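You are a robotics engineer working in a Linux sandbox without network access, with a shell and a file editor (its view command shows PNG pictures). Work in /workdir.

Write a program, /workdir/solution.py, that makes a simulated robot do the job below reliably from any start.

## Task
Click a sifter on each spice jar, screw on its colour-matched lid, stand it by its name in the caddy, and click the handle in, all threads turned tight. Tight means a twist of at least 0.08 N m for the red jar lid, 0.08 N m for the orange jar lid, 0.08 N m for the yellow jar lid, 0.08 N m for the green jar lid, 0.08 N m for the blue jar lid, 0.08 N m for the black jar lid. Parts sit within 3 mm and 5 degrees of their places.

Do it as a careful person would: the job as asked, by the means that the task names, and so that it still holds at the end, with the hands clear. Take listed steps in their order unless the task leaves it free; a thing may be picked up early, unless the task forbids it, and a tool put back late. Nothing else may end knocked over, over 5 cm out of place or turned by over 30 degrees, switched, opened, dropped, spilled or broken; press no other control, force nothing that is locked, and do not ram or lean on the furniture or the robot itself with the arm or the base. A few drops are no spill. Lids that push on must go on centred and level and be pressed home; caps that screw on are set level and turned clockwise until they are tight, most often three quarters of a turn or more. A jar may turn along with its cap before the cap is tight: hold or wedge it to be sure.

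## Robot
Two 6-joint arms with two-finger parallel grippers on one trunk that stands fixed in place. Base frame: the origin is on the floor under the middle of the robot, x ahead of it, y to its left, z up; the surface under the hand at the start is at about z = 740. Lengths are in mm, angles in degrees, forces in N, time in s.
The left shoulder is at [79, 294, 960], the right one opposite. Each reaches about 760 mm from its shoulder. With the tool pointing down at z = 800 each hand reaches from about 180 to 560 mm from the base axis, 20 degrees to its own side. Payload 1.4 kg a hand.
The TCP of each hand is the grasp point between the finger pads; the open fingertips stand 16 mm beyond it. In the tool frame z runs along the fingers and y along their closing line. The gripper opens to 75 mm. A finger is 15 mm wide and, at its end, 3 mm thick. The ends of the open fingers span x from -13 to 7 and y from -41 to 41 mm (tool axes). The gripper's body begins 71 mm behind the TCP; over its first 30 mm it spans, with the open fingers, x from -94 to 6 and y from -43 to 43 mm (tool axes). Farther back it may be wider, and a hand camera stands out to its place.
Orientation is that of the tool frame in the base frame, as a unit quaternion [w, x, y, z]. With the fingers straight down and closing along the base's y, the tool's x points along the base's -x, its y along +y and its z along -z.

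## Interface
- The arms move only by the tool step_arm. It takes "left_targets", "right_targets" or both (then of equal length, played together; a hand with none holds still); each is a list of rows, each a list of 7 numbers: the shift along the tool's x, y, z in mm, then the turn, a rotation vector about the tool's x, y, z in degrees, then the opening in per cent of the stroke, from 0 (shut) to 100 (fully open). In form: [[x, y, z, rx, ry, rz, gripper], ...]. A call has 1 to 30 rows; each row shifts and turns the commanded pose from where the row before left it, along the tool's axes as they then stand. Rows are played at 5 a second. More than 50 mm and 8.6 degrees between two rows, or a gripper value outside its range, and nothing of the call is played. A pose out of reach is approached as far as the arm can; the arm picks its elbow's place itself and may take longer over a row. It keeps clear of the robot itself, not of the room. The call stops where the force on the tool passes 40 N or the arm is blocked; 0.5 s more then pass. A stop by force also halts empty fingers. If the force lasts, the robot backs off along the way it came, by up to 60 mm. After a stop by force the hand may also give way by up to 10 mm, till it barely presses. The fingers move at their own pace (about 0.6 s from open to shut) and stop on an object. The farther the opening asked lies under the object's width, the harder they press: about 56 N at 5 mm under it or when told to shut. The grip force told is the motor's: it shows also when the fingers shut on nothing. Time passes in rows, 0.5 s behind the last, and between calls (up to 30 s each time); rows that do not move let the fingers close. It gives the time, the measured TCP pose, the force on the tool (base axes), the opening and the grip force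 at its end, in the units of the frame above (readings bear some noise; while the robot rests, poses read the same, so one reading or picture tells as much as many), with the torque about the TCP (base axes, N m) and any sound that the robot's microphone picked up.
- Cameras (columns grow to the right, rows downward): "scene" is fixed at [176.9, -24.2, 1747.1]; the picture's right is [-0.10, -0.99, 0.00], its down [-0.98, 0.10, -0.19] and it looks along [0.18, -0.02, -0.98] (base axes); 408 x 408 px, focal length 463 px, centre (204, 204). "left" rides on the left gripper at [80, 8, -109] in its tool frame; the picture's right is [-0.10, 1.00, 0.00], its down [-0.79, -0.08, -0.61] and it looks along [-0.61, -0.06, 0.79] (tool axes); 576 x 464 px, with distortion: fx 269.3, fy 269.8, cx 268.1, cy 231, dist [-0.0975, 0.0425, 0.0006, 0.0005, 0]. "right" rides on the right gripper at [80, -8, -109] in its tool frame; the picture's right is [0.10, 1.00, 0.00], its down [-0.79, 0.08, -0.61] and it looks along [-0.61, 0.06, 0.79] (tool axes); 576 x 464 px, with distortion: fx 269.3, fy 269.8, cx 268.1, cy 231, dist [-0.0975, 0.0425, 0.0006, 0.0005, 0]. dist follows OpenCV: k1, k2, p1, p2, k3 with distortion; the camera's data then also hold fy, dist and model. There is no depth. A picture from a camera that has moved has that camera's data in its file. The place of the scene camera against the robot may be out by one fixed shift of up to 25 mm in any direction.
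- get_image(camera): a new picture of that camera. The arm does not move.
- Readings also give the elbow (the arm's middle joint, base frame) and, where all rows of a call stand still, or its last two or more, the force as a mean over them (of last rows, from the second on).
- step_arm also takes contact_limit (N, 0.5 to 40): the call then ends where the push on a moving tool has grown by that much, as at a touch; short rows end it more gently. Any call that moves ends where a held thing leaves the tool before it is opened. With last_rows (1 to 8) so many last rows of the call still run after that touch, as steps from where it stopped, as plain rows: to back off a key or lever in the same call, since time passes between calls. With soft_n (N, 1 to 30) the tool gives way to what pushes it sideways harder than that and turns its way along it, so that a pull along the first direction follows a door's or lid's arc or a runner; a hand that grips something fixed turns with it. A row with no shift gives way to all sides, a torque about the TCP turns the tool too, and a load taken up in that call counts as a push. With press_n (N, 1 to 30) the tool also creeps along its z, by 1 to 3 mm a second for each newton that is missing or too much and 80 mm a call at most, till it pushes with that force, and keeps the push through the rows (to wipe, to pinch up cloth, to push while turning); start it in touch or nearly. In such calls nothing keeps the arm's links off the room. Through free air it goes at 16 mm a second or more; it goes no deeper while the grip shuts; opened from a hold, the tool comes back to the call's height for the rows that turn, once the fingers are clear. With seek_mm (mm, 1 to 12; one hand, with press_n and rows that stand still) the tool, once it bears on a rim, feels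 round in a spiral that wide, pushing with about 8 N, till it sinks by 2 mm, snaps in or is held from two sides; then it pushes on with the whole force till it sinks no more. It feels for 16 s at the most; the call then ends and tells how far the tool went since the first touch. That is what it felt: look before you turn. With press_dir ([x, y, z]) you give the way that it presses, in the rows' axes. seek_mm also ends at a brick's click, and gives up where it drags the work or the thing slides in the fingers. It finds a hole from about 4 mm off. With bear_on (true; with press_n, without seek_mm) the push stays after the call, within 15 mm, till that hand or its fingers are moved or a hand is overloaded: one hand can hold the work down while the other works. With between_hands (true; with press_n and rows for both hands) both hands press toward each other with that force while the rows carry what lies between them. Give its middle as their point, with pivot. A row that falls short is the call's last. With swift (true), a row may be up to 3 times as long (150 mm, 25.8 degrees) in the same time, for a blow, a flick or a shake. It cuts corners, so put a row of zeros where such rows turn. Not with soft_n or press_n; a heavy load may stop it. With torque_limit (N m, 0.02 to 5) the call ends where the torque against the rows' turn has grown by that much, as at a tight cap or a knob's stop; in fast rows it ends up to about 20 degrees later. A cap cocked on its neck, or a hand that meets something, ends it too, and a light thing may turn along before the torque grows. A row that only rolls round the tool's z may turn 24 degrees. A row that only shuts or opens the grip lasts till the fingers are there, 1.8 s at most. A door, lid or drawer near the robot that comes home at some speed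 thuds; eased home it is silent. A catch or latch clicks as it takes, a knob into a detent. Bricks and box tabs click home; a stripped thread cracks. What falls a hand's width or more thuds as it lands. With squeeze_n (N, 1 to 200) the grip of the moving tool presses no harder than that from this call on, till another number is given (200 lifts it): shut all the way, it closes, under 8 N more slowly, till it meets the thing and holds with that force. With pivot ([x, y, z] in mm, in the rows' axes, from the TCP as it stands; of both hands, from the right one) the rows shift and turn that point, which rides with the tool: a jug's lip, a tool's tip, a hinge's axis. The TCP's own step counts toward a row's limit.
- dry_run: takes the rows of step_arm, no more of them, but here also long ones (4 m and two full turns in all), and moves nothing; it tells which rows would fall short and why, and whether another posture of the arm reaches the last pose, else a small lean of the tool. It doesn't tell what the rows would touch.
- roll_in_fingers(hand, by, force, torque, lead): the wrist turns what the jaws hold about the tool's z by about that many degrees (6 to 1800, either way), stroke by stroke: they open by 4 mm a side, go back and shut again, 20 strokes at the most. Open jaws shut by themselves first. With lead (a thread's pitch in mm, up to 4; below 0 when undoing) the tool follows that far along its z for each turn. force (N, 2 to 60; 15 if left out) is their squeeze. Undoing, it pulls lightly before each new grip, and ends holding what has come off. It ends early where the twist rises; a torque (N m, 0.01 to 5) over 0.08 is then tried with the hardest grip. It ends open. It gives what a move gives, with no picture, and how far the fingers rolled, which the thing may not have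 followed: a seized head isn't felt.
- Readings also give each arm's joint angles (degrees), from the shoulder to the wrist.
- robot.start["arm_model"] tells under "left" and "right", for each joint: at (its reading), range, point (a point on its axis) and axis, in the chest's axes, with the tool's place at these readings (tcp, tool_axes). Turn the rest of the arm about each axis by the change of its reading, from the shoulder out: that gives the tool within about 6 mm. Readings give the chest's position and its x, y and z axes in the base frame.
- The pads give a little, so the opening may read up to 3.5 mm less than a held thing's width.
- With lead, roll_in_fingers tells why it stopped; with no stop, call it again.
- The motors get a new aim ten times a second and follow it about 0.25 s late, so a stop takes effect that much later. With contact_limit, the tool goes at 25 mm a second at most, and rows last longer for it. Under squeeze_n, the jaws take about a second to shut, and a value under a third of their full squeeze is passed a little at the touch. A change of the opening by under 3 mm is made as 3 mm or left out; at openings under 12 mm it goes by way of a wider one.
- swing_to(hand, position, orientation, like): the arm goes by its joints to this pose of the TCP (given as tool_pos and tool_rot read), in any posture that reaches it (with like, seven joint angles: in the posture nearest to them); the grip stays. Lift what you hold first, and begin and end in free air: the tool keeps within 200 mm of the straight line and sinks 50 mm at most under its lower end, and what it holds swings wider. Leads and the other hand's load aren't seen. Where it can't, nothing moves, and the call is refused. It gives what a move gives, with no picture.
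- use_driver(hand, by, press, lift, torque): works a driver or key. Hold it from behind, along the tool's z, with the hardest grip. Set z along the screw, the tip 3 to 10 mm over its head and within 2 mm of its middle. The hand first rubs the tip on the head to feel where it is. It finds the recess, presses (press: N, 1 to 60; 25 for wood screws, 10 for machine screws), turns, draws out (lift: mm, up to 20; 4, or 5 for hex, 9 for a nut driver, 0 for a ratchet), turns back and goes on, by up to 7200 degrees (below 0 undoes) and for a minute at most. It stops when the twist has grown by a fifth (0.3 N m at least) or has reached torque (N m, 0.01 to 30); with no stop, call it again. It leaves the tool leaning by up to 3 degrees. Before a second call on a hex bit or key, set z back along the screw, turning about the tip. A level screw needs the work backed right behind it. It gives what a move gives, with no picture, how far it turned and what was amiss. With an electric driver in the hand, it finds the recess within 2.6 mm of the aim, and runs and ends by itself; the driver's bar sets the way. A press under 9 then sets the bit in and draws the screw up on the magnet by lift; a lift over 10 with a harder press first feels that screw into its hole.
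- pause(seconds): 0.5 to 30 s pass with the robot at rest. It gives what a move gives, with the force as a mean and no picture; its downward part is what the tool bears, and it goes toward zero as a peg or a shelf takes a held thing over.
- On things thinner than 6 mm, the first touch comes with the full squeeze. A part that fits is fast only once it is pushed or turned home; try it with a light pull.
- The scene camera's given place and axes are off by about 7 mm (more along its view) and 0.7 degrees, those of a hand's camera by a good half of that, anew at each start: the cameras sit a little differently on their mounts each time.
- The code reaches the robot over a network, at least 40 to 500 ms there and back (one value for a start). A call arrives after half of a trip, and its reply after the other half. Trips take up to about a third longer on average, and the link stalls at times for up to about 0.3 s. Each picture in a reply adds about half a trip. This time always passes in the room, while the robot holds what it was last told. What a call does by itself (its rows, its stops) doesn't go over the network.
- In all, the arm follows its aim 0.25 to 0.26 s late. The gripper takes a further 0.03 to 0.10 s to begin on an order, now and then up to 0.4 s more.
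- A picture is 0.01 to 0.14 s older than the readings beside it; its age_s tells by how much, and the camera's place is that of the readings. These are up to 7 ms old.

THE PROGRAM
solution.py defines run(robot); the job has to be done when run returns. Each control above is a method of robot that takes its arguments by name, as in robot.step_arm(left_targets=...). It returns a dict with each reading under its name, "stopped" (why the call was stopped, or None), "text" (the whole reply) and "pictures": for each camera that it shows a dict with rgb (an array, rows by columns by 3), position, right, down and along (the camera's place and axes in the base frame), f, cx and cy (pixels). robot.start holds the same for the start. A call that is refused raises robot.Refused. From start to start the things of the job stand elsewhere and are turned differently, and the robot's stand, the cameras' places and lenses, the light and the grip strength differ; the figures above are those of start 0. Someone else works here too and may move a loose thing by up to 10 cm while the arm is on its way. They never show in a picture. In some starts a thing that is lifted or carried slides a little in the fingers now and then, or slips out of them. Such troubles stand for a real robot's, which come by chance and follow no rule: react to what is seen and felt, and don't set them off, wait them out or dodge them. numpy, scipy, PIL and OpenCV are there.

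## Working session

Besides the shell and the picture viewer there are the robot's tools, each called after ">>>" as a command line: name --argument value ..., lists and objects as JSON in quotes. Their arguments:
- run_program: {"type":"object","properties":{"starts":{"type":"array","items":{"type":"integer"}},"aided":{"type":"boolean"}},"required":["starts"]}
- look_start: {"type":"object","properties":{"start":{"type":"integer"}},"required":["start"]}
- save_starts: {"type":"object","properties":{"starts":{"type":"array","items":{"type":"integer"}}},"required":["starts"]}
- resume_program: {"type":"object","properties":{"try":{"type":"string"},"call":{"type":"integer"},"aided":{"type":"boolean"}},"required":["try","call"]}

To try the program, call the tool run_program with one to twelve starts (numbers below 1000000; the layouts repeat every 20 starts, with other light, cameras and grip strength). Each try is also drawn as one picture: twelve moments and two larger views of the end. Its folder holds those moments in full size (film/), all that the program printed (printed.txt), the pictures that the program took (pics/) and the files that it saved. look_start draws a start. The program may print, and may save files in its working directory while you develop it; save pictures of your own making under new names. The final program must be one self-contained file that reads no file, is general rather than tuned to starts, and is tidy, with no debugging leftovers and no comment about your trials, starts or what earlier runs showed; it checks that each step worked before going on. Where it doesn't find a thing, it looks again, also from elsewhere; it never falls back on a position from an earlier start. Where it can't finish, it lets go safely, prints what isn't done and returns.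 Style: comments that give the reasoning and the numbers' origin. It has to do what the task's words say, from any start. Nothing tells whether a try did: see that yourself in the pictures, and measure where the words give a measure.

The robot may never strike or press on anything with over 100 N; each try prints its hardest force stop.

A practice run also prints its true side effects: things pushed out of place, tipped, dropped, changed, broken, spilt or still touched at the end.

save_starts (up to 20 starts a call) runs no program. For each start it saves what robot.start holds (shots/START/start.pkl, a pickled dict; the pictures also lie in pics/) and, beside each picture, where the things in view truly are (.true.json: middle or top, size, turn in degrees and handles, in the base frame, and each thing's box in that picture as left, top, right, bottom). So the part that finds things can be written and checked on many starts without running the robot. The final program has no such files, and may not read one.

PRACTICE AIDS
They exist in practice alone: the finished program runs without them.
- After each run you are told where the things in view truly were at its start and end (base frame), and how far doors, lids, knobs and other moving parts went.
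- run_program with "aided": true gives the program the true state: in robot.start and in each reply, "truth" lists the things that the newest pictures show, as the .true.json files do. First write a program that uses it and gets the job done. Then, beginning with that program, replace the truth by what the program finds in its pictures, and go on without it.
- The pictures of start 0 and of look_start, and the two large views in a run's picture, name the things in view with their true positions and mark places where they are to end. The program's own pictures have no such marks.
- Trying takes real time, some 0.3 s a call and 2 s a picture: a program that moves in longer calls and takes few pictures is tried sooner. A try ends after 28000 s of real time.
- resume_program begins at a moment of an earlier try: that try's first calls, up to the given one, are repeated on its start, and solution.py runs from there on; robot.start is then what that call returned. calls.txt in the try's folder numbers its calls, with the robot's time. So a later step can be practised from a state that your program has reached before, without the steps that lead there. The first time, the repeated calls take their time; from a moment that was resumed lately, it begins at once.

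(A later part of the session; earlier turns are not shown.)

```bash
cd /workdir && cat src/h_job.py
```

```text
# --------------------------------------------------------------------------
# Skills
# --------------------------------------------------------------------------

SQUEEZE = {"sifter": 30, "lid": 40, "jar": 40, "handle": 56}        # N: twice what the pushes need
WEIGHT = {"sifter": 0.0, "lid": 0.1, "jar": 1.2, "handle": 0.6}     # N, by how far each pulls the hand down
PULSE = np.array([0.3, 0.55, 0.8, 1, 1, 1, 0.7, 0.4, 0.15, 0])      # a push, row by row
TIGHT = 0.11        # N m over the free running twist: the 0.08 asked for, and the reading's scatter


class Hands(Planner):
    def park(self, arm):
        """Out to the side, where it is clear of the other arm and of the scene camera's view."""
        if not arm.parked:
            side = SIDE[arm.hand]
            arm.glide(self.route(arm, pointing([200, 480 * side, 1000], 50 * side)))
            arm.parked = True

    def travel(self, arm, goal):
        self.park(next(other for other in self.arms if other is not arm))
        arm.parked = False
        arm.glide(self.route(arm, goal))

    def overview(self):
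        for arm in self.arms:
            self.park(arm)
        return self.look_from_above()

    def look_at_load(self, arm):
        """Measure how the held thing lies in the fingers, allowing for more and more of a slide."""
        held = arm.held
        for slide in (1, 3, 8):
            if not arm.still_holds():
                raise Setback(f"the {held} slipped out")
            # Between flat pads a thing can slide and turn in their plane only.
            self.belief.loosen(held.index, slide * np.array([0.7, 0.05, 0.7, 0.05, 0.05, 0.05]))
            held.may_turn([0, 1, 0], BITE, slide * (0.3 if held is self.handle else 1.0))
            if held is self.handle:     # its round bar can also roll between them
                held.may_turn(held.local()[:3, 0], BITE, slide * 1.0)
            survey = self.look(arm)
            if survey.sees(held):
                break
        return survey

    def expect(self, arm, thing):
        """Look, and make sure that this thing, and what the hand holds, are where they should be."""
        before = thing.at
        survey = self.look_at_load(arm) if arm.held else self.look(arm)
        if arm.held and not survey.sees(arm.held):
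            raise Setback(f"the {arm.held} doesn't lie in the fingers as it should")
        if not survey.sees(thing):
            self.missed.add(thing)
            raise Setback(f"the {thing} isn't to be seen in its place")
        if apart(thing.at, before) > 12:
            raise Setback(f"the {thing} has been moved")

    def aimed(self, arm, base, heading):
        """The tool's pose, at this heading, that has the held thing upright with its underside at base."""
        local = arm.held.local()
        axis = local[:3, 2]
        pose = pointing([0, 0, 0], heading, np.degrees(np.arctan2(-axis[0], -axis[2])))
        pose = frame(turn=np.degrees(np.cross(pose[:3, :3] @ axis, UP))) @ pose
        return shifted(pose, base - (pose @ local)[:3, 3])

    def clasp(self, arm, thing):
        """Shut the fingers on a thing and note how it lies between them."""
        arm.grip(0, squeeze_n=SQUEEZE[thing.kind])
        arm.send([], rest=2)
        if abs(arm.width - (width_of(thing) - 1.5)) > 3:      # the pads give by 1.5 mm
            raise Setback(f"the fingers shut to {arm.width:.0f} mm on the {thing}")
        local = inverse(arm.pose()) @ thing.pose()
        # The pads centre it and square it up.
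        if thing is self.handle:
            axis, bite = local[:3, 0], UP * GRIP_Z
        else:
            axis, bite = local[:3, 2], UP * bite_height(thing, 0)
        centred = carry(local, bite) * [1, 0, 1]
        local = frame(turn=rot(np.degrees(np.cross(axis, axis * [1, 0, 1]))) @ local[:3, :3])
        thing.put(shifted(local, centred - carry(local, bite)), [0.6, 0.3, 0.6, 0.1, 0.1, 0.1], arm)
        thing.may_turn([0, 1, 0], BITE, 0.4)
        thing.may_turn(local[:3, 0], BITE, 2.0 if thing is self.handle else 0.3)
        arm.take(thing, WEIGHT[thing.kind])

    def close_in(self, arm, thing, goal, offset, opening):
        """Stop short of the pose that goal gives, look, and put the open fingers round the thing."""
        self.attempt = (thing, arm, *attitude(goal())[:2])
        arm.open_to(opening)
        self.travel(arm, shifted(goal(), offset))
        self.expect(arm, thing)
        for other in self.missed:
            if apart(other.at, thing.at) < 200:
                raise Setback(f"the {other} is gone from its place, and may be in the way")
        pose = goal()
        if self.obstacles(thing).clearance(pose, hand_points(opening)) < -4:
            raise Setback(f"something has come too close to the {thing}")
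        arm.slide(pose, mm=9)
        arm.settle(pose, BITE, 1.0, tries=2)

    def pick(self, arm, thing, pitch, heading):
        self.close_in(arm, thing, lambda: grasp(thing, thing.at, heading, pitch),
                      UP * (height_of(thing) - bite_height(thing, pitch) + 32), width_of(thing) + SPARE)
        self.clasp(arm, thing)

    def let_go(self, arm, rise=42.0, spare=SPARE):
        """Open and leave: straight up, or back along the fingers from the handle's bar."""
        way, spare = (-arm.pose()[:3, 2], 2 * SPARE) if arm.held is self.handle else (UP, spare)
        arm.take(None, 0.0)
        arm.grip(arm.width + spare)
        away = arm.reachable(shifted(arm.pose(), way * rise))
        if away is not None:
            arm.slide(away, mm=12)

    def set_down(self, arm, place, heading):
        thing = arm.held
        self.travel(arm, self.aimed(arm, place + UP * 18, heading))
        self.look_at_load(arm)
        if any(gap_to(t, place) < width_of(thing) / 2 + 4 for t in self.known if t.holder is None):
            raise Setback(f"the place for setting the {thing} down is taken")
        arm.slide(self.aimed(arm, place - UP * 2, heading), mm=3)
        thing.stand(*thing.at[:2])
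        self.let_go(arm, height_of(thing) - bite_height(thing, 0) + 32)
        self.expect(arm, thing)

    def shift(self, thing, place, here):
        _, arm, pitch, taking, setting = shared(here, self.holds(thing, place, list(here)))
        self.pick(arm, thing, pitch, taking)
        self.set_down(arm, place, setting)

    def insert(self, arm, goal, seat, mouth, depth):
        """Lower the held thing into or over something. goal gives the tool's pose for a height of
        its underside; it has gone in once it sinks from mouth to near depth under a light push."""
        self.travel(arm, goal(mouth + 20))
        self.expect(arm, seat)
        arm.heard = ""
        for attempt in range(8):
            point = arm.held.local()[:3, 3]
            arm.slide(goal(mouth + 4), mm=5)
            self.expect(arm, seat)
            # If it keeps landing on the rim, the picture misleads: feel round it in a widening spiral.
            aside = level(137.5 * attempt, 0.8 * np.sqrt(max(attempt - 1, 0)))
            arm.settle(shifted(goal(mouth + 3), aside), point, 0.6, tries=4)
            arm.steer(shifted(goal(depth), aside), point, mm=1.5)
            arm.bear([goal(depth)] * 2, [2, 4], point, rest=1)
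            if arm.miss(goal(depth), point)[2] < (mouth - depth) / 2:
                return
            arm.take(arm.held, WEIGHT[arm.held.kind])
        raise Setback(f"the {arm.held} keeps landing on the rim of the {seat}")

    def press_home(self, arm, pose, forces):
        """Push harder and harder until something clicks. Each push rises and falls within one call,
        since the controller takes a hand that stays far short of its aim for blocked."""
        for force in forces:
            if not arm.has_clicked():
                with contextlib.suppress(Setback):
                    arm.bear([pose] * len(PULSE), force * PULSE, arm.held.local()[:3, 3])
        return arm.has_clicked()

    def click_sifter(self, sifter, jar, arm, pitch, taking, setting):
        def goal(height):
            return self.aimed(arm, jar.at + UP * height, setting)

        self.pick(arm, sifter, pitch, taking)
        self.insert(arm, goal, jar, JAR_H, SIFTER_RESTS)
        if not self.press_home(arm, goal(SIFTED_H - SIFTER_H), (22, 27, 32)):      # it takes about 18 N
            raise Setback(f"the sifter didn't click on the {jar}")
        self.sifters.remove(sifter)
        jar.top = "sifter"
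        self.belief.loosen(jar.index, Thing.ON_TABLE)
        self.let_go(arm, 35)
        self.expect(arm, jar)

    def put_lid_on(self, jar, arm, taking, span):
        def goal(height):
            return self.aimed(arm, jar.at + UP * height, span[1])

        self.pick(arm, self.lid_of(jar), 0, taking)
        self.insert(arm, goal, jar, SIFTED_H, LID_RESTS)
        self.lids.remove(arm.held)
        jar.top = "lid"
        self.turn_lid(arm, jar, span)

    def lid_grasp(self, jar, heading):
        return grasp(self.lid_of(jar), jar.at + UP * (height_of(jar) - LID_H), heading, 0)

    def clasp_lid(self, arm, jar):
        self.lid_of(jar).put(frame(jar.at + UP * (height_of(jar) - LID_H)), np.zeros(6))
        self.clasp(arm, self.lid_of(jar))

    def tighten(self, jar, arm, span):
        """Go on with a lid whose turning was broken off."""
        self.close_in(arm, jar, lambda: self.lid_grasp(jar, span[1]), UP * 42, TURN_OPENING)
        self.clasp_lid(arm, jar)
        self.turn_lid(arm, jar, span)

    def turn_lid(self, arm, jar, span):
        """Turn clockwise, in strokes, until the twist has twice in a row been TIGHT over what it is while
        the lid runs free. The hand bears down on the lid, which holds the jar by its friction on the table,
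        with 6 mN m a newton. At 30 N the jar gives way at 0.18 N m: twice what is asked, and no thread strips."""
        lid, heading, free, twists = arm.held, span[1], [], []
        self.belief.loosen(jar.index, Thing.ON_TABLE)
        while not jar.fast:
            if heading < span[0] + 12:
                self.ease_off(arm, heading)
                self.wind_back(arm, jar, span)
                heading = span[1]
            running = jar.turned < 385      # the twist rises over the last 40 degrees before the seat
            step = min(67 if running else 20, heading - span[0])
            force = 10 if running else 30 if jar.turned < 600 else 35
            shares = np.linspace(0, 1, int(step / 7) + 3)[1:]
            base = np.r_[jar.at[:2], lid.at[2]]
            poses = [self.aimed(arm, base - UP * THREAD_PITCH * step * share / 360, heading - step * share)
                     for share in shares]
            arm.bear(poses, np.interp(shares, [0, 0.6], [-arm.lift, force]), lid.local()[:3, 3], rest=2)
            if not arm.still_holds():
                raise Setback(f"the fingers slipped off the {lid}")
            heading, jar.turned = heading - step, jar.turned + step
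            (free if running else twists).append(arm.twist)
            jar.fast = len(twists) > 2 and min(twists[-2:]) - np.median(free or [0.03]) > TIGHT
            if jar.turned > 720 and not jar.fast:
                print(f"The {lid} is down on its seat, but its twist reads only {max(twists):.2f} N m.")
                jar.fast = True
        self.ease_off(arm, heading)
        jar.stand(*lid.at[:2])
        self.let_go(arm)
        self.expect(arm, jar)

    def ease_off(self, arm, heading):
        pose = self.aimed(arm, arm.held.at, heading)
        arm.bear([pose] * 4, -arm.lift * np.array([0.65, 0.35, 0.1, 0]), arm.lift_point)

    def wind_back(self, arm, jar, span):
        arm.take(None, 0.0)
        arm.grip(TURN_OPENING)
        start = attitude(arm.pose())[0]
        sweep = (span[1] - start) % 360
        arm.glide([self.lid_grasp(jar, start + sweep * share) for share in eased(sweep / 7)])
        arm.settle(self.lid_grasp(jar, span[1]), BITE, 1.0, tries=2)
        self.clasp_lid(arm, jar)

    def well(self, jar, height=WELL_FLOOR):
        return carry(self.caddy.pose(), [*WELLS[jar.colour], height])

    def stand_in_well(self, jar, arm, pitch, taking, setting):
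        def goal(height):
            return self.aimed(arm, self.well(jar, height), setting)

        self.pick(arm, jar, pitch, taking)
        self.insert(arm, goal, self.caddy, CADDY_SIZE[2], WELL_FLOOR)
        jar.put(frame([*WELLS[jar.colour], WELL_FLOOR]), [0.5, 0.5, 0.5, 1, 1, 0.01], self.caddy)
        self.belief.loosen(self.caddy.index, Thing.ON_TABLE * 0.5)
        self.let_go(arm, spare=11)      # the next jar's lid is 20 mm away
        self.expect(arm, jar)

    def handle_pose(self, holder, seat, height):
        """The tool's pose that has the handle over this seat of its holder, its legs' ends at height."""
        return holder.pose() @ frame(UP * height, seat[:3, :3]) @ inverse(self.handle.local())

    def fit_handle(self, arm, grip, seat):
        handle, caddy, in_stand = self.handle, self.caddy, self.handle.holder is self.stand
        self.close_in(arm, handle, lambda: handle.pose() @ grip, -45 * (handle.pose() @ grip)[:3, 2],
                      width_of(handle) + 2 * SPARE)
        self.clasp(arm, handle)
        arm.heard = ""
        if in_stand:
            arm.slide(raised(arm.pose(), STAND_SIZE[2] + 12), mm=5)
            self.insert(arm, lambda z: self.handle_pose(caddy, seat, z), caddy, CADDY_SIZE[2], HANDLE_RESTS)
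        handle.fast = self.press_home(arm, self.handle_pose(caddy, seat, HANDLE_FLOOR), (20, 26, 32))   # about 15 N
        handle.put(seat, [0.3, 0.3, 3, 0.5, 0.3, 0.3], caddy)
        self.let_go(arm)
        self.expect(arm, handle)
        if not handle.fast:
            raise Setback("the handle didn't click in")

    def put_back(self, arm):
        """Put the handle back in its stand, or anything else down on a free place nearby."""
        thing = arm.held
        arm.take(thing, WEIGHT[thing.kind])
        if thing is self.handle:
            seat = frame(UP * STAND_FLOOR)
            self.insert(arm, lambda z: self.handle_pose(self.stand, seat, z), self.stand, STAND_SIZE[2], STAND_FLOOR)
            thing.put(seat, LOOSE_IN_STAND, self.stand)
            self.let_go(arm)
            return
        pitch = attitude(self.aimed(arm, thing.at, 0))[1]
        here = {(arm, pitch): (0, 0)}
        place = self.halfway(thing, here, here)
        if place is None:
            raise Setback(f"there is no room to set the {thing} down")
        self.set_down(arm, place, self.holds(thing, place, here)[arm, pitch][1])

    def free_hands(self):
        """Free the hands without harm, whatever they were doing."""
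        for arm in self.arms:
            thing = arm.held
            carried = thing in self.things and thing.holder is arm
            if carried and arm.still_holds():
                self.put_back(arm)
            elif thing or arm.opening == 0:
                if carried:     # it has fallen: look for it below the hand
                    thing.stand(*thing.at[:2])
                    self.missed.add(thing)
                self.let_go(arm)


# --------------------------------------------------------------------------
# The job
# --------------------------------------------------------------------------

# Places (for the left arm; mirrored for the right), heading, pitch and lean from which a hand's camera
# looks the table over. They differ in every joint, which tells the joints' errors apart.
LOOKOUTS = (((310, 100, 955), -5, 5, 0), ((420, 110, 955), 5, 22, -10), ((330, 280, 940), 15, 10, 10),
            ((320, 30, 935), -70, 10, -12), ((340, 60, 935), 35, 15, 0))
# Places whose surroundings together cover what the hands can reach.
DISTRICTS = np.array([(280, 0), (300, -250), (330, -480), (560, -400), (600, -130), (600, 200), (300, 280)], float)
MOST_STEPS, MOST_SETBACKS = 120, 30     # the job takes some 30 steps


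class Job(Hands):
    def __init__(self, robot):
        super().__init__(robot)
        self.searches = 0

    def get_bearings(self):
        survey = self.overview()
        for arm in self.arms:
            side = SIDE[arm.hand]
            for (x, y, z), heading, pitch, lean in LOOKOUTS:
                self.travel(arm, pointing([x, y * side, z], heading * side, pitch, lean * side))
                self.look(arm)
        if not self.known:
            raise Setback("nothing of the job is to be seen")
        survey.view.pose = self.scene_camera(self.belief.mean)
        self.map_table(survey.view)

    def comb_table(self):
        """Look everywhere for what hasn't been found, each time from another side."""
        self.searches += 1
        self.overview()
        for place in DISTRICTS:
            views = list(self.viewpoints(place))
            if views and len(self.known) < len(self.things):
                arm, pose = views[self.searches % len(views)]
                self.travel(arm, pose)
                self.look(arm)

    def find_missed(self):
        """Look for what isn't in its place: from above, then from close by and from several sides."""
        if self.missed:
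            self.overview()
        for thing in [t for t in self.things if t in self.missed]:
            for arm, pose in self.viewpoints(thing.at) if thing in self.missed else ():
                if thing in self.missed:
                    self.travel(arm, pose)
                    self.look(arm)
            if thing in self.missed:
                print(f"The {thing} can't be found.")
                self.missed.discard(thing)
                if thing is not self.handle:    # that is tall: keep clear of where it may still be
                    thing.rough = thing.holder = None

    def keen(self, arm):
        """Changing arms takes time."""
        return 0.0 if arm.parked else 0.6

    def nearest_foot(self, point):
        return min(apart(point, arm.chain.foot) for arm in self.arms)

    def jars_at_hand(self):
        return [thing for thing in self.loose() if thing.kind == "jar"]

    def relays(self, thing, here, there):
        """No one grip serves at both ends: set the thing down in between."""
        place = self.halfway(thing, here, there)
        if place is not None:
            yield lambda: self.shift(thing, place, here)

    def bench_steps(self):
        """Lids are turned with the hand upright, which only reaches 46 cm: bring the jars within that."""
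        for jar in sorted(self.jars_at_hand(), key=lambda jar: self.nearest_foot(jar.at)):
            if not jar.fast and not self.turnable(jar):
                here = self.holds(jar, jar.at)
                place = self.bench(jar, here)
                if place is not None:
                    yield lambda: self.shift(jar, place, here)

    def sifter_steps(self):
        sifters = [thing for thing in self.loose() if thing.kind == "sifter"]
        jars = [jar for jar in self.jars_at_hand() if not jar.top]
        if not (sifters and jars):
            return
        heres = {sifter: self.holds(sifter, sifter.at) for sifter in sifters}
        theres = {jar: self.holds(sifters[0], jar.at + UP * SIFTER_RESTS, ignore=[jar]) for jar in jars}
        ways = {sifter: [(shared(heres[sifter], theres[jar]), jar) for jar in jars
                         if shared(heres[sifter], theres[jar])] for sifter in sifters}
        # The sifter with the fewest jars open to it chooses first.
        for sifter in sorted(sifters, key=lambda s: (not ways[s], len(ways[s]), self.nearest_foot(s.at))):
            if ways[sifter]:
                way, jar = max(ways[sifter], key=lambda option: option[0][0] + self.keen(option[0][1]))
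                yield lambda: self.click_sifter(sifter, jar, *way[1:])
            else:
                yield from self.relays(sifter, heres[sifter], max(theres.values(), key=len))

    def lid_steps(self):
        options = []
        for jar in [jar for jar in self.jars_at_hand() if jar.top and not jar.fast]:
            lid, spans = self.lid_of(jar), {arm: self.turning_range(arm, jar, jar.at) for arm in self.arms}
            there = {(arm, 0): ((span[1] - span[0]) / 100, span) for arm, span in spans.items() if span}
            if jar.top == "lid" and there:
                arm = max(there, key=lambda grip: there[grip][0])[0]
                yield lambda: self.tighten(jar, arm, spans[arm])
            elif lid in self.loose():
                here = self.holds(lid, lid.at)
                way = shared(here, there)
                rank = way[0] / 10 + self.keen(way[1]) if way else max([self.keen(a) for a, _ in here] + [0])
                options.append((rank, lid, jar, way, here, there))
        for _, lid, jar, way, here, there in sorted(options, key=lambda option: -option[0]):
            if way:
                yield lambda: self.put_lid_on(jar, way[1], *way[3:])
            else:
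                yield from self.relays(lid, here, there)

    def well_steps(self, jars):
        """Far wells first: reaching for them, the hand's camera passes low over the near ones."""
        for jar in sorted(jars, key=lambda jar: -self.nearest_foot(self.well(jar)) - self.well(jar)[0] / 2):
            here, there = self.holds(jar, jar.at), self.holds(jar, self.well(jar))
            way = shared(here, there)
            if way:
                yield lambda: self.stand_in_well(jar, *way[1:])
            else:
                yield from self.relays(jar, here, there)

    def handle_steps(self):
        handle = self.handle
        if (handle in self.known and handle.holder and not handle.fast
                and all(jar.holder is self.caddy for jar in self.jars)):
            options = [(merit, arm, grip, seat) for arm in self.arms for merit, grip, seat in self.handle_grasps(arm)]
            if options:
                yield lambda: self.fit_handle(*max(options, key=lambda option: option[0])[1:])

    def clearing_steps(self, needs):
        """Where the hand can't get to one of these things at its place, move away what is in its way."""
        for thing, base in needs:
            for other in [] if self.holds(thing, base) else self.loose():
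                if other is thing or apart(other.at, base) > 200:
                    continue
                with self.supposing(other, NOWHERE):
                    grips = foremost(self.holds(thing, base))
                here = self.holds(other, other.at)

                def judge(place):
                    leg = shared(here, self.holds(other, place, foremost(here)))
                    with self.supposing(other, place):
                        if leg and self.holds(thing, base, grips):
                            return leg[0] + 3 * (other.kind == "jar" and self.turnable(other))

                if grips and here:
                    place = self.best_spot(other, 15, lambda places: -distances(places, other.at) / 300, judge)
                    if place is not None:
                        yield lambda: self.shift(other, place, here)

    def steps(self):
        """All that can be done next, in the task's order. Only what can't be done at all is passed over."""
        def where(things):
            return [(thing, thing.at) for thing in things if thing in self.loose()]

        if not self.bare.any():
            yield self.get_bearings
        if len(self.known) < len(self.things) and self.searches < 3:
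            yield self.comb_table
        yield from self.bench_steps()
        yield from self.sifter_steps()
        yield from self.clearing_steps(where(self.sifters))
        yield from self.lid_steps()
        yield from self.clearing_steps(where(self.lids + [jar for jar in self.jars if not jar.fast]))
        if self.caddy in self.known:
            capped = [jar for jar in self.jars_at_hand() if jar.fast]
            yield from self.well_steps(capped)
            yield from self.clearing_steps(where(capped) + [(jar, self.well(jar)) for jar in capped])
            yield from self.handle_steps()
        if not all(arm.parked for arm in self.arms):
            yield self.overview     # the hands end clear of the work, and all is checked once more

    def next_step(self):
        self.sort_colours()
        return next(self.steps(), None)

    def work(self):
        setbacks = 0
        for count in itertools.count():
            try:
                self.free_hands()
                if count >= MOST_STEPS or setbacks >= MOST_SETBACKS:
                    for arm in self.arms:
                        self.park(arm)
                    break
                self.find_missed()
                self.attempt, step = None, self.next_step()
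                if step is None:
                    break
                step()
            except (Setback, self.robot.Refused) as setback:
                print(f"Setback: {setback}.")
                setbacks += 1
                self.failed += [self.attempt] if self.attempt else []
                if setbacks > MOST_SETBACKS + 3:
                    break
        self.report()

    def report(self):
        undone = []
        for jar in self.jars:
            lacks = [words for words, done in (("sifter", jar.top), ("tight lid", jar.fast),
                                               ("place in the caddy", jar.holder is self.caddy)) if not done]
            undone += [f"the {jar} lacks its {', '.join(lacks)}"] if lacks else []
        undone += [] if self.handle.fast else ["the handle isn't clicked in"]
        undone += [f"the {arm.hand} hand still holds the {arm.held}" for arm in self.arms if arm.held]
        print("Not done: " + "; ".join(undone) + "." if undone else "The job is done.")


def run(robot):
    Job(robot).work()
```

```bash
cd /workdir && cat src/d_measure.py src/e_find.py
```

```text
# --------------------------------------------------------------------------
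# The things' shapes, as measured in close pictures (mm, from the underside)
# --------------------------------------------------------------------------

SIFTER_R, SIFTER_H = 19.0, 9.0
LID_R, LID_H = 23.0, 22.0
JAR_H, SIFTED_H, CAPPED_H = 80.0, 81.3, 84.0    # a jar: bare, with its sifter, with its lid tight
SIFTER_RESTS, LID_RESTS = 73.0, 67.0    # their undersides when laid on a jar, before the click or turn
THREAD_PITCH = 4.0                      # so a lid comes down on its seat after 450 degrees
CADDY_SIZE = np.array([204.0, 160.0, 30.0])
WELL_R, WELL_FLOOR = 23.3, 8.0
# Where each spice's name stands in the caddy; a name's label has the colour of its jar's label and lid.
WELLS = {"green": (-66, 36), "blue": (0, 36), "black": (66, 36),            # thyme, garlic, pepper
         "red": (-66, -36), "orange": (0, -36), "yellow": (66, -36)}        # paprika, cayenne, curry
LABEL_Y, LABEL_SIZE = 69.3, np.array([52.0, 15.0])
STAND_SIZE, STAND_FLOOR = np.array([96.0, 52.0, 22.0]), 4.0
GRIP_Z, GRIP_R, LEG_X, LEG_R = 135.5, 8.9, 33.0, 3.9        # the handle
HANDLE_RESTS, HANDLE_FLOOR = 9.0, 7.0   # its legs' ends in the caddy, before and after the click

# A finger's two edges as its hand's camera sees them: tool x, y beyond the pad, z.
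FINGER_SLANT = np.array([[5.4, 0, 16.1], [-5.3, 0, 15.4], [-17.5, 0.3, 3.7], [-30.5, 1.0, -11.4],
                         [-46.5, 2.4, -27.0]])
FINGER_BACK = np.array([[5.2, 3.3, 14.1], [5.3, 5.3, 2.8], [5.1, 7.8, -10.8], [4.9, 17.1, -32.5],
                        [5.9, 24.3, -52.5]])

DARKER, EITHER, BRIGHTER = -1, 0, 1     # the inside of an outline against its outside


def arc(radius, z, count, middle=0.0, half=np.pi, centre=(0, 0), inside=EITHER):
    """Part of a level circle: points, the way out of the outline, and its contrast."""
    angles = middle + half * ((np.arange(count) + 0.5) * 2 / count - 1)
    out = np.c_[np.cos(angles), np.sin(angles), np.zeros(count)]
    return out * radius + [*centre, z], out, np.cross(UP, out), inside


def segment(start, end, out, count, inside=EITHER):
    start, end = np.asarray(start, float), np.asarray(end, float)
    share = (np.arange(count)[:, None] + 0.5) / count
    way = (end - start) / np.linalg.norm(end - start)
    return start + share * (end - start), np.tile(out, (count, 1)), np.tile(way, (count, 1)), inside


def flanks(eye, start, end, radius, count):
    """The two sides of a rod, as seen from eye."""
    start, end = np.asarray(start, float), np.asarray(end, float)
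    axis = (end - start) / np.linalg.norm(end - start)
    sight = eye - start - axis * ((eye - start) @ axis)
    distance = np.linalg.norm(sight)
    if distance < 1.5 * radius:
        return []
    sight, near = sight / distance, radius / distance
    outs = [near * sight + side * np.sqrt(1 - near ** 2) * np.cross(axis, sight) for side in (-1, 1)]
    sides = [segment(start + radius * out, end + radius * out, out, count) for out in outs]
    return [(*(np.vstack([a, b]) for a, b in zip(sides[0][:3], sides[1][:3])), EITHER)]


def rectangle(size, z, centre=(0, 0), count=5):
    corners = np.array([[1, 1], [-1, 1], [-1, -1], [1, -1], [1, 1]]) * size[:2] / 2 + centre
    sides = [segment([*(0.9 * a + 0.1 * b), z], [*(0.1 * a + 0.9 * b), z], out, count)
             for a, b, out in zip(corners, corners[1:], ([0, 1, 0], [-1, 0, 0], [0, -1, 0], [1, 0, 0]))]
    return (*(np.vstack([side[i] for side in sides]) for i in range(3)), EITHER)


def outlines(thing, eye):
    """The edges that a thing shows toward eye (given in its own frame)."""
    toward, distance = np.arctan2(eye[1], eye[0]), np.hypot(eye[0], eye[1])
    near = np.arccos(min(1.0, LID_R / max(distance, 1.0)))      # half the side that faces the eye

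    def sifter(z):
        return [arc(18.8, z, 32), arc(1.7, z, 8)]

    def lid(z):
        found = [arc(22.6, z - 0.2, 28, toward + np.pi, np.pi - near)]
        if near > 0.6:
            found += [arc(22.6, z - LID_H, 14, toward, 0.8 * near)]
        return found + flanks(eye, [0, 0, z - LID_H + 2], [0, 0, z - 2], 22.8, 4)

    if thing.kind == "fingers":
        found = []
        for side, (edge, out) in itertools.product((-1, 1), ((FINGER_SLANT, -1), (FINGER_BACK, 1))):
            edge = (edge + [0, thing.holder.width / 2, 0]) * [1, side, 1]
            pieces = [segment(a, b, [0, side * out, 0], 5) for a, b in zip(edge, edge[1:])]
            found.append((*(np.vstack([piece[i] for piece in pieces]) for i in range(3)), DARKER))
        return found
    if thing.kind == "sifter":
        return sifter(SIFTER_H)
    if thing.kind == "lid":
        return lid(LID_H)
    if thing.kind == "jar":
        found = flanks(eye, [0, 0, 29], [0, 0, 52], 22.4, 7)      # along the label
        if near > 1.0:
            # The spice ends sharply against the glass, but garlic is too pale: its label serves.
            for z in (28.5, 52.5) if thing.colour == "blue" else (5.2, 56.0):
                found += [arc(22.4, z, 14, toward, 0.7 * near)]
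        if thing.top == "lid":
            return found + lid(height_of(thing))
        if thing.top == "sifter":
            return found + sifter(SIFTED_H)
        return found + [arc(14.35, JAR_H, 32, inside=DARKER)]
    if thing.kind == "caddy":
        z = CADDY_SIZE[2]
        found = [rectangle(CADDY_SIZE, z, count=10)]
        for x, y in WELLS.values():
            found += [arc(WELL_R, z, 20, centre=(x, y), inside=DARKER),
                      rectangle(LABEL_SIZE, z, (x, np.sign(y) * LABEL_Y), 3)]
        return found + [arc(4.5, z, 8, centre=(x, 0), inside=DARKER) for x in (-LEG_X, LEG_X)]
    if thing.kind == "stand":
        return [rectangle(STAND_SIZE, STAND_SIZE[2], count=8)]
    found = flanks(eye, [-17, 0, GRIP_Z], [17, 0, GRIP_Z], GRIP_R, 8)
    for x in (-LEG_X, LEG_X):
        found += flanks(eye, [x, 0, 4], [x, 0, GRIP_Z - 24], LEG_R, 20)
        found += [arc(LEG_R, 2.5, 4, np.arctan2(-eye[1], x - eye[0]), 0.6, (x, 0))]     # its rounded end
    return found


def height_of(thing):
    if thing.kind == "jar":
        capped = max(CAPPED_H, LID_RESTS + LID_H - THREAD_PITCH * thing.turned / 360)
        return {None: JAR_H, "sifter": SIFTED_H, "lid": capped}[thing.top]
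    return {"sifter": SIFTER_H, "lid": LID_H, "caddy": CADDY_SIZE[2], "stand": STAND_SIZE[2],
            "handle": GRIP_Z + GRIP_R}[thing.kind]


def behind_drum(eye, points, radius, height):
    """Which points an upright cylinder on the origin hides from eye."""
    sight = eye - points
    a = (sight[:, :2] ** 2).sum(1) + 1e-9
    b = (sight[:, :2] * points[:, :2]).sum(1)
    span = np.sqrt(np.maximum(b * b - a * ((points[:, :2] ** 2).sum(1) - radius ** 2), 0))
    ends = np.sort((np.array([[0], [height]]) - points[:, 2]) / (sight[:, 2] + 1e-9), 0)
    return np.maximum((-b - span) / a, ends[0]).clip(0) < np.minimum((-b + span) / a, ends[1]).clip(None, 1)


def behind_box(eye, points, size):
    with np.errstate(divide="ignore", invalid="ignore"):
        low = (size * [-0.5, -0.5, 0] - points) / (eye - points)
        high = (size * [0.5, 0.5, 1] - points) / (eye - points)
    return np.maximum(np.minimum(low, high).max(1), 0) < np.minimum(np.maximum(low, high).min(1), 1)


def hides(thing, eye, points):
    back = inverse(thing.pose())
    eye, points = carry(back, eye), carry(back, points)
    if thing.kind in ("caddy", "stand"):
        return behind_box(eye, points, CADDY_SIZE if thing.kind == "caddy" else STAND_SIZE)
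    if thing.kind == "handle":
        return np.zeros(len(points), bool)
    return behind_drum(eye, points, SIFTER_R + 1 if thing.kind == "sifter" else LID_R + 1, height_of(thing))


def hide_hand(view, arm):
    pose = arm.pose()
    tip = np.vstack([FINGER_SLANT[:4], FINGER_BACK[:3], [[5.4, 3, 16.1]]])
    root = np.vstack([FINGER_SLANT[3:], FINGER_BACK[2:], [[-75, 6, -50], [6, 6, -62], [6, 28, -62]]])
    for side, part in itertools.product((-1, 1), (tip, root)):
        view.hide(carry(pose, (part + [0, arm.width / 2, 0]) * [1, side, 1]), 3)
    view.hide(carry(pose, list(itertools.product((-94, 8), (-66, 66), (-60, -130)))), 3)


# --------------------------------------------------------------------------
# Measuring: fit the outlines to a picture's edges and update the belief
# --------------------------------------------------------------------------

class Trace:
    """The visible outline points of one thing in one view."""

    def __init__(self, view, thing, others):
        self.thing = thing
        pose = thing.pose()
        parts = outlines(thing, carry(inverse(pose), view.eye))
        local, out, way = (np.vstack([part[i] for part in parts]) for i in range(3))
        part = np.concatenate([np.full(len(p[0]), i) for i, p in enumerate(parts)])
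        inside = np.concatenate([np.full(len(p[0]), p[3]) for p in parts])
        points = carry(pose, local)
        pixels = view.project(points)
        tangent = view.project(carry(pose, local + 0.1 * way)) - pixels
        normal = tangent[:, ::-1] * [1, -1] / (np.linalg.norm(tangent, axis=1, keepdims=True) + 1e-9)
        normal *= np.sign(((view.project(carry(pose, local + 0.1 * out)) - pixels) * normal).sum(1))[:, None]
        keep = view.shows(pixels) & ((points - view.eye) @ view.pose[:3, 2] > 30)
        for other in others:
            if other is not thing and keep.any():
                keep &= ~hides(other, view.eye, points)
        self.share = keep.mean()
        self.local, self.normal, self.part, self.inside = local[keep], normal[keep], part[keep], inside[keep]

    def __len__(self):
        return len(self.local)

    def thinned(self, step):
        self.local, self.normal, self.part, self.inside = (
            values[::step] for values in (self.local, self.normal, self.part, self.inside))
        return self

    def points(self):
        return carry(self.thing.pose(), self.local)

    def contrast(self, view, pixels, step, image=None):
        """Colour step across the outline, were it at these pixels (any leading axes)."""
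        change = view.sample(pixels - step * self.normal, image) - view.sample(pixels + step * self.normal, image)
        return np.linalg.norm(change, axis=-1) * (change.sum(-1) * self.inside >= 0)

    def edges(self, view, reach):
        """Offsets along the normals to the best edge within reach pixels, and which are sound."""
        pixels = view.project(self.points())
        offsets = np.arange(-reach - 0.5, reach + 0.6, 0.5)
        profile = self.contrast(view, pixels + offsets[:, None, None] * self.normal, 0.5)
        peaks = (profile[1:-1] >= profile[2:]) & (profile[1:-1] > profile[:-2])
        merit = peaks * profile[1:-1] * np.exp(-0.5 * (offsets[1:-1, None] / reach) ** 2)
        best, each = merit.argmax(0) + 1, np.arange(len(self))
        low, top, high = (profile[best + i, each] for i in (-1, 0, 1))
        offset = offsets[best] + 0.25 * (low - high) / np.minimum(low - 2 * top + high, -1e-6)
        # Grain and wood figure stay under some 8 grey levels a pixel.
        return offset, (merit.max(0) > 0) & (top > 9)


class Survey:
    """Fits things to one view. camera_of gives the camera's pose from the belief's values;
    things are all that may stand in the way."""

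    def __init__(self, belief, view, camera_of, camera_index, things):
        self.belief, self.view, self.things = belief, view, things
        self.camera_of, self.camera_index = camera_of, camera_index
        self.support = {}       # thing: share of its visible outline that lies on an edge
        self.visible = {}       # thing: share of its outline that is in sight
        self.blurred = {}

    def traces(self, things):
        self.view.pose = self.camera_of(self.belief.mean)
        traces = [Trace(self.view, thing, self.things) for thing in things]
        return [trace for trace in traces if len(trace) >= 12]

    def pixel_slopes(self, trace, camera_slopes):
        """How the trace's pixels move with each of the belief's values: points x 2 x values."""
        points, thing = trace.points(), trace.thing
        pixels = self.view.project(points)
        push = np.stack([self.view.project(points + 0.01 * axis) - pixels for axis in np.eye(3)], -1) / 0.01

        def by_twist(centre):
            return np.concatenate([push, np.radians(np.cross((points - centre)[:, None], push))], -1)

        return (by_twist(thing.at) @ self.belief.slopes(thing.pose, thing.depends_on)
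                - by_twist(self.view.eye) @ camera_slopes)

    def merits(self, trace, shifts, blur):
        """How well the outline lies on edges after each of these shifts (pixels) of its points."""
        if blur not in self.blurred:
            self.blurred[blur] = cv2.GaussianBlur(self.view.smooth, (0, 0), 0.5 * blur)
        pixels = self.view.project(trace.points()) + shifts
        contrast = trace.contrast(self.view, pixels, 0.7 * blur, self.blurred[blur]) * self.view.shows(pixels)
        return np.sqrt(np.minimum(contrast, 70)).sum(1)

    def search(self, things):
        """Try the three ways in which the belief leaves these outlines most freedom, on a grid
        over three deviations, and go to where they fit the picture best."""
        traces = [trace.thinned(3 if len(things) > 2 else 1) for trace in self.traces(things)]
        if not traces:
            return
        camera_slopes = self.belief.slopes(self.camera_of, self.camera_index)
        slopes = [self.pixel_slopes(trace, camera_slopes) for trace in traces]
        flat = np.vstack([s.reshape(-1, s.shape[-1]) for s in slopes])
        gain = self.belief.cov @ flat.T
        power, ways = np.linalg.eigh(flat @ gain)
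        power, ways = np.maximum(power[::-1][:3], 1e-9), ways[:, ::-1][:, :3]
        spread = np.sqrt(2 * power / len(flat))         # pixels, root mean square
        pitch = max(1.0, (spread.prod() / 25) ** (1 / 3), spread[0] / 10)
        axes = [np.arange(-np.ceil(3 * s / pitch), np.ceil(3 * s / pitch) + 1) * pitch / s
                if s > 0.4 * pitch else [0.0] for s in spread]
        grid = np.array([g for g in itertools.product(*axes) if np.linalg.norm(g) < 3.6])
        changes = gain @ ways / np.sqrt(power)
        merit = sum(self.merits(trace, np.einsum("pav,gv->gpa", slope @ changes, grid), pitch)
                    for trace, slope in zip(traces, slopes))
        self.belief.mean = self.belief.mean + changes @ grid[np.argmax(merit * (1 - 0.005 * (grid ** 2).sum(1)))]

    def align(self, things, prior, most):
        """Slide each outline by itself to its best fit, by so many pixels at most, and move the
        belief to where most of them agree."""
        cov, rows, shifts = self.belief.cov, [], []
        camera_slopes = self.belief.slopes(self.camera_of, self.camera_index)
        for trace in self.traces(things):
            slope = self.pixel_slopes(trace, camera_slopes).mean(0)
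            reach = int(min(most, 3 * np.sqrt(np.trace(slope @ cov @ slope.T)) + 1))
            grid = np.array(list(itertools.product(range(-reach, reach + 1), repeat=2)), float)
            merit = self.merits(trace, grid[:, None], 1.5) * (1 - 0.05 * (grid ** 2).sum(1) / reach ** 2)
            rows.append(slope)
            shifts.append(grid[merit.argmax()] + slope @ (self.belief.mean - prior))
        if rows:
            rows, shifts = np.vstack(rows), np.concatenate(shifts)
            noise = np.full(len(shifts), 2.0)
            for _ in range(5):
                change = cov @ rows.T @ np.linalg.solve(rows @ cov @ rows.T + np.diag(noise), shifts)
                noise = 0.5 + np.repeat(((shifts - rows @ change) ** 2).reshape(-1, 2).sum(1), 2)
            self.belief.mean = prior + change

    def refine(self, things, prior, reach):
        """One Gauss-Newton step; returns the information that the edges give."""
        count = len(prior)
        information, pull = np.zeros((count, count)), np.zeros(count)
        traces = self.traces(things)
        camera_slopes = self.belief.slopes(self.camera_of, self.camera_index)
        for trace in traces:
            offset, sound = trace.edges(self.view, reach)
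            self.support[trace.thing] = np.mean(sound & (np.abs(offset) < 0.9))
            self.visible[trace.thing] = trace.share
            if sound.mean() < 0.4 or (reach <= 2 and self.support[trace.thing] < 0.4):
                continue
            slopes = np.einsum("pav,pa->pv", self.pixel_slopes(trace, camera_slopes), trace.normal)
            # Edges are good to 0.3 px each; glare swells or shrinks a whole outline by
            # about as much, and shading shifts it by half of that.
            noise = np.diag(0.3 ** 2 * (1 + (offset / (0.3 * reach)) ** 2) ** 2 + 1e6 * ~sound)
            noise += (trace.part[:, None] == trace.part) * (0.3 ** 2 + 0.15 ** 2 * trace.normal @ trace.normal.T)
            weighted = np.linalg.solve(noise, slopes).T
            information += weighted @ slopes
            pull += weighted @ (offset * sound + slopes @ (self.belief.mean - prior))
        cov = self.belief.cov
        self.belief.mean = prior + np.linalg.solve(np.eye(count) + cov @ information, cov @ pull)
        return information

    def run(self, subjects=None):
        belief = self.belief
        prior, prior_cov = belief.mean.copy(), belief.cov
        things = [trace.thing for trace in self.traces(subjects or self.things)]
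        for in_hand in (False, True):
            self.search([thing for thing in things if isinstance(thing.holder, Arm) == in_hand])
        for most in (12, 5):
            self.align(things, prior, most)
        for reach in (4, 3, 2, 2):
            information = self.refine(things, prior, reach)
        cov = np.linalg.solve(np.eye(len(prior)) + prior_cov @ information, prior_cov)
        belief.cov = (cov + cov.T) / 2
        self.view.pose = self.camera_of(belief.mean)
        return self

    def sees(self, thing):
        return self.support.get(thing, 0) >= 0.5

    def misses(self, thing):
        return self.visible.get(thing, 0) > 0.5 and self.support[thing] < 0.4


# --------------------------------------------------------------------------
# Finding: colour patterns, looked for all over the table
# --------------------------------------------------------------------------

CELL = 3.0
GRID = np.stack(np.meshgrid(np.arange(120, 900, CELL), np.arange(-660, 540, CELL), indexing="ij"), -1)

# A tint is log red/green, log blue/green and log brightness, each less that of the table,
# which takes out the light's and the camera's cast.
TINTS = {
    "table": (0, 0, 0), "white": (-0.14, 0.18, 0.6), "glass": (-0.15, 0.17, 0.2),
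    "wood": (0.17, -0.13, -0.36), "well": (0.12, -0.04, -0.75),
    "red lid": (0.93, 0.14, -0.4), "orange lid": (0.51, -0.72, -0.18), "yellow lid": (0.04, -0.85, 0.06),
    "green lid": (-0.75, -0.36, -0.37), "blue lid": (-0.65, 0.79, -0.3), "black lid": (-0.17, 0.23, -0.72),
    "red spice": (0.5, 0.09, -0.58), "orange spice": (0.45, -0.02, -0.38), "yellow spice": (0.11, -0.44, -0.26),
    "green spice": (-0.17, -0.1, -0.47), "blue spice": (-0.08, 0.04, 0.16), "black spice": (-0.08, 0.14, -0.56),
    "red label": (0.35, 0.08, -0.1), "orange label": (0.24, -0.1, 0.1), "yellow label": (0.04, -0.5, 0.07),
    "green label": (-0.22, -0.05, 0.0), "blue label": (-0.14, 0.43, 0.0), "black label": (-0.06, 0.12, -0.2)}

# The first two values of the tint of a jar's label or a lid's side, which don't catch the glare.
HUES = {"red": (0.76, 0.03), "orange": (0.49, -0.58), "yellow": (0.1, -0.9),
        "green": (-0.53, -0.33), "blue": (-0.34, 0.6), "black": (-0.06, 0.1)}


def ring(radius, count, centre=(0, 0)):
    return arc(radius, 0, count, centre=centre)[0][:, :2]


def pattern(thing, filled):
    """What a thing looks like from above: tint, height, points and weight. A weight below zero
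    marks where that tint must end. A perfect match scores 1. filled: the caddy's wells with jars."""
    def disc(tint, z, radius):
        return [(tint, z, np.vstack([ring(radius - 4, 12), ring(radius / 4, 4)]), 1),
                (tint, z, ring(radius + 5, 16), -1)]

    if thing.kind == "sifter" or thing.top == "sifter":
        return disc("white", height_of(thing), SIFTER_R)
    if thing.kind == "lid" or thing.top == "lid":
        return disc(thing.colour + " lid", height_of(thing), LID_R)
    if thing.kind == "jar":
        return [("glass", JAR_H, ring(16, 16), 0.5), ("glass", JAR_H, ring(7, 8), -0.2),
                (thing.colour + " spice", JAR_H, ring(7, 8), 0.5),
                (thing.colour + " spice", JAR_H, ring(16, 16), -0.2), ("table", JAR_H, ring(16, 16), -0.5)]
    if thing.kind == "caddy":
        z = CADDY_SIZE[2]
        between = [(x, y) for x in (-96, -33, 33, 96) for y in (-56, -16, 16, 56)]
        parts = [("wood", z, np.array(between + [(-66, 0), (0, 0), (66, 0)]), 0.3)]
        for colour, (x, y) in WELLS.items():
            label = np.array([(x + dx, np.sign(y) * LABEL_Y) for dx in (-18, 0, 18)])
            if colour in filled:
                parts += [(colour + " lid", WELL_FLOOR + CAPPED_H, ring(17, 6, (x, y)), 0.7 / 6)]
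            else:
                parts += [("well", z, ring(13, 3, (x, y)), 0.3 / 6), (colour + " label", z, label, 0.4 / 6)]
        return parts
    z = STAND_SIZE[2]
    return [("wood", z, np.array([(x, y) for x in (-42, -20, 0, 20, 42) for y in (-19, 19)]), 0.7),
            ("wood", z, rectangle(STAND_SIZE + 16, z, count=4)[0][:, :2], -0.7),
            ("wood", STAND_FLOOR + GRIP_Z, np.array([(-14, 0), (0, 0), (14, 0)]), 0.3)]


class Chart:
    """A view laid out on level planes over the table."""

    def __init__(self, view):
        self.view, self.planes, self.likenesses = view, {}, {}
        colours, shown = self.plane(0.0)
        middle = shown & (np.abs(GRID - [450, -80]) < [220, 320]).all(-1)
        self.table = np.median(colours[middle], 0) if middle.sum() > 500 else None

    def plane(self, z):
        if z not in self.planes:
            points = np.dstack([GRID, np.full(GRID.shape[:2], TABLE + z)])
            pixels = self.view.project(points)
            image = cv2.GaussianBlur(self.view.smooth, (0, 0), 0.01 + 1.2 * self.view.dist.any())
            ahead = (points - self.view.eye) @ self.view.pose[:3, 2] > 40
            self.planes[z] = self.view.sample(pixels, image), self.view.shows(pixels) & ahead
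        return self.planes[z]

    def tints(self, colours):
        logs = np.log((colours + 12) / (self.table + 12))      # 12 grey levels calm the dark's grain
        return np.stack([logs[..., 0] - logs[..., 1], logs[..., 2] - logs[..., 1], logs.mean(-1)], -1)

    def colour(self, tint):
        red, blue, bright = TINTS[tint]
        return (self.table + 12) * np.exp(np.array([red, 0, blue]) + bright - (red + blue) / 3) - 12

    def likeness(self, tint, z, sheen=0.0):
        """0 to 1 for each cell. Hues hold to 0.06; strong colours also vary in strength."""
        if (tint, z, sheen) not in self.likenesses:
            colours, shown = self.plane(z)
            # Light adds up before the picture's gamma of about 2.
            expected = np.sqrt(self.colour(tint) ** 2 + sheen * self.colour("white") ** 2)
            distances = []
            for wanted in self.tints(np.array([expected, np.minimum(expected, 252)])):      # it may burn out
                off, strength = self.tints(colours) - wanted, np.hypot(*wanted[:2])
                along = off[..., :2] @ wanted[:2] / (strength + 1e-9)
                across = (off[..., :2] ** 2).sum(-1) - along ** 2
                distances.append(across / (0.06 + 0.1 * strength) ** 2 + (along / (0.05 + 0.3 * strength)) ** 2
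                                 + (off[..., 2] / 0.35) ** 2)
            self.likenesses[tint, z, sheen] = (np.exp(-np.minimum(*distances) / 2) * shown).astype(np.float32)
        return self.likenesses[tint, z, sheen]

    def scores(self, thing, filled):
        """For each cell, how well the thing would fit there, and at which turn."""
        best, turn = np.full(GRID.shape[:2], -1.0, np.float32), np.zeros(GRID.shape[:2])
        rim, (rows, columns) = 45, best.shape
        # A lid's glossy top may mirror a lamp, which washes its colour out.
        sheens = (0.0, 0.06, 0.18, 0.4) if "lid" in (thing.kind, thing.top) else (0.0,)
        yaws = range(0, {"caddy": 360, "stand": 180}.get(thing.kind, 1), 4)
        for sheen, yaw in itertools.product(sheens, yaws):
            score = np.full_like(best, -0.4 * sheen)
            for tint, z, points, weight in pattern(thing, filled):
                image = np.pad(self.likeness(tint, z, sheen), rim)
                cells = np.rint(points @ rot([0, 0, yaw])[:2, :2].T / CELL).astype(int) + rim
                score += weight / len(cells) * sum(image[i:i + rows, j:j + columns] for i, j in cells)
            turn[score > best] = yaw
            best = np.maximum(best, score)
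        # A picture of it on the instruction card has no table round it.
        around = ndimage.uniform_filter(self.likeness("table", 0.0), 41 if thing.kind != "caddy" else 101)
        return best * np.clip(around / 0.15, 0, 1), turn

    def colour_of(self, thing, others):
        """The colour of a jar's label or a lid's side, or None if too little of it shows."""
        view, pose = self.view, thing.pose()
        eye = carry(inverse(pose), view.eye)
        heights = np.linspace(32, 48, 5) if thing.kind == "jar" else np.linspace(4, 19, 5)
        points = carry(pose, np.vstack([arc(22.5, z, 9, np.arctan2(eye[1], eye[0]), 0.7)[0] for z in heights]))
        pixels = view.project(points)
        shown = view.shows(pixels) & ~np.any([hides(o, view.eye, points) for o in others if o is not thing], 0)
        if shown.sum() < 25 or np.hypot(*eye[:2]) < 45:
            return None
        tints = self.tints(view.sample(pixels)[shown])
        hue = np.median(tints[tints[:, 2] <= np.median(tints[:, 2]), :2], 0)      # without the white lettering
        return min(HUES, key=lambda colour: np.linalg.norm(hue - HUES[colour]))
```

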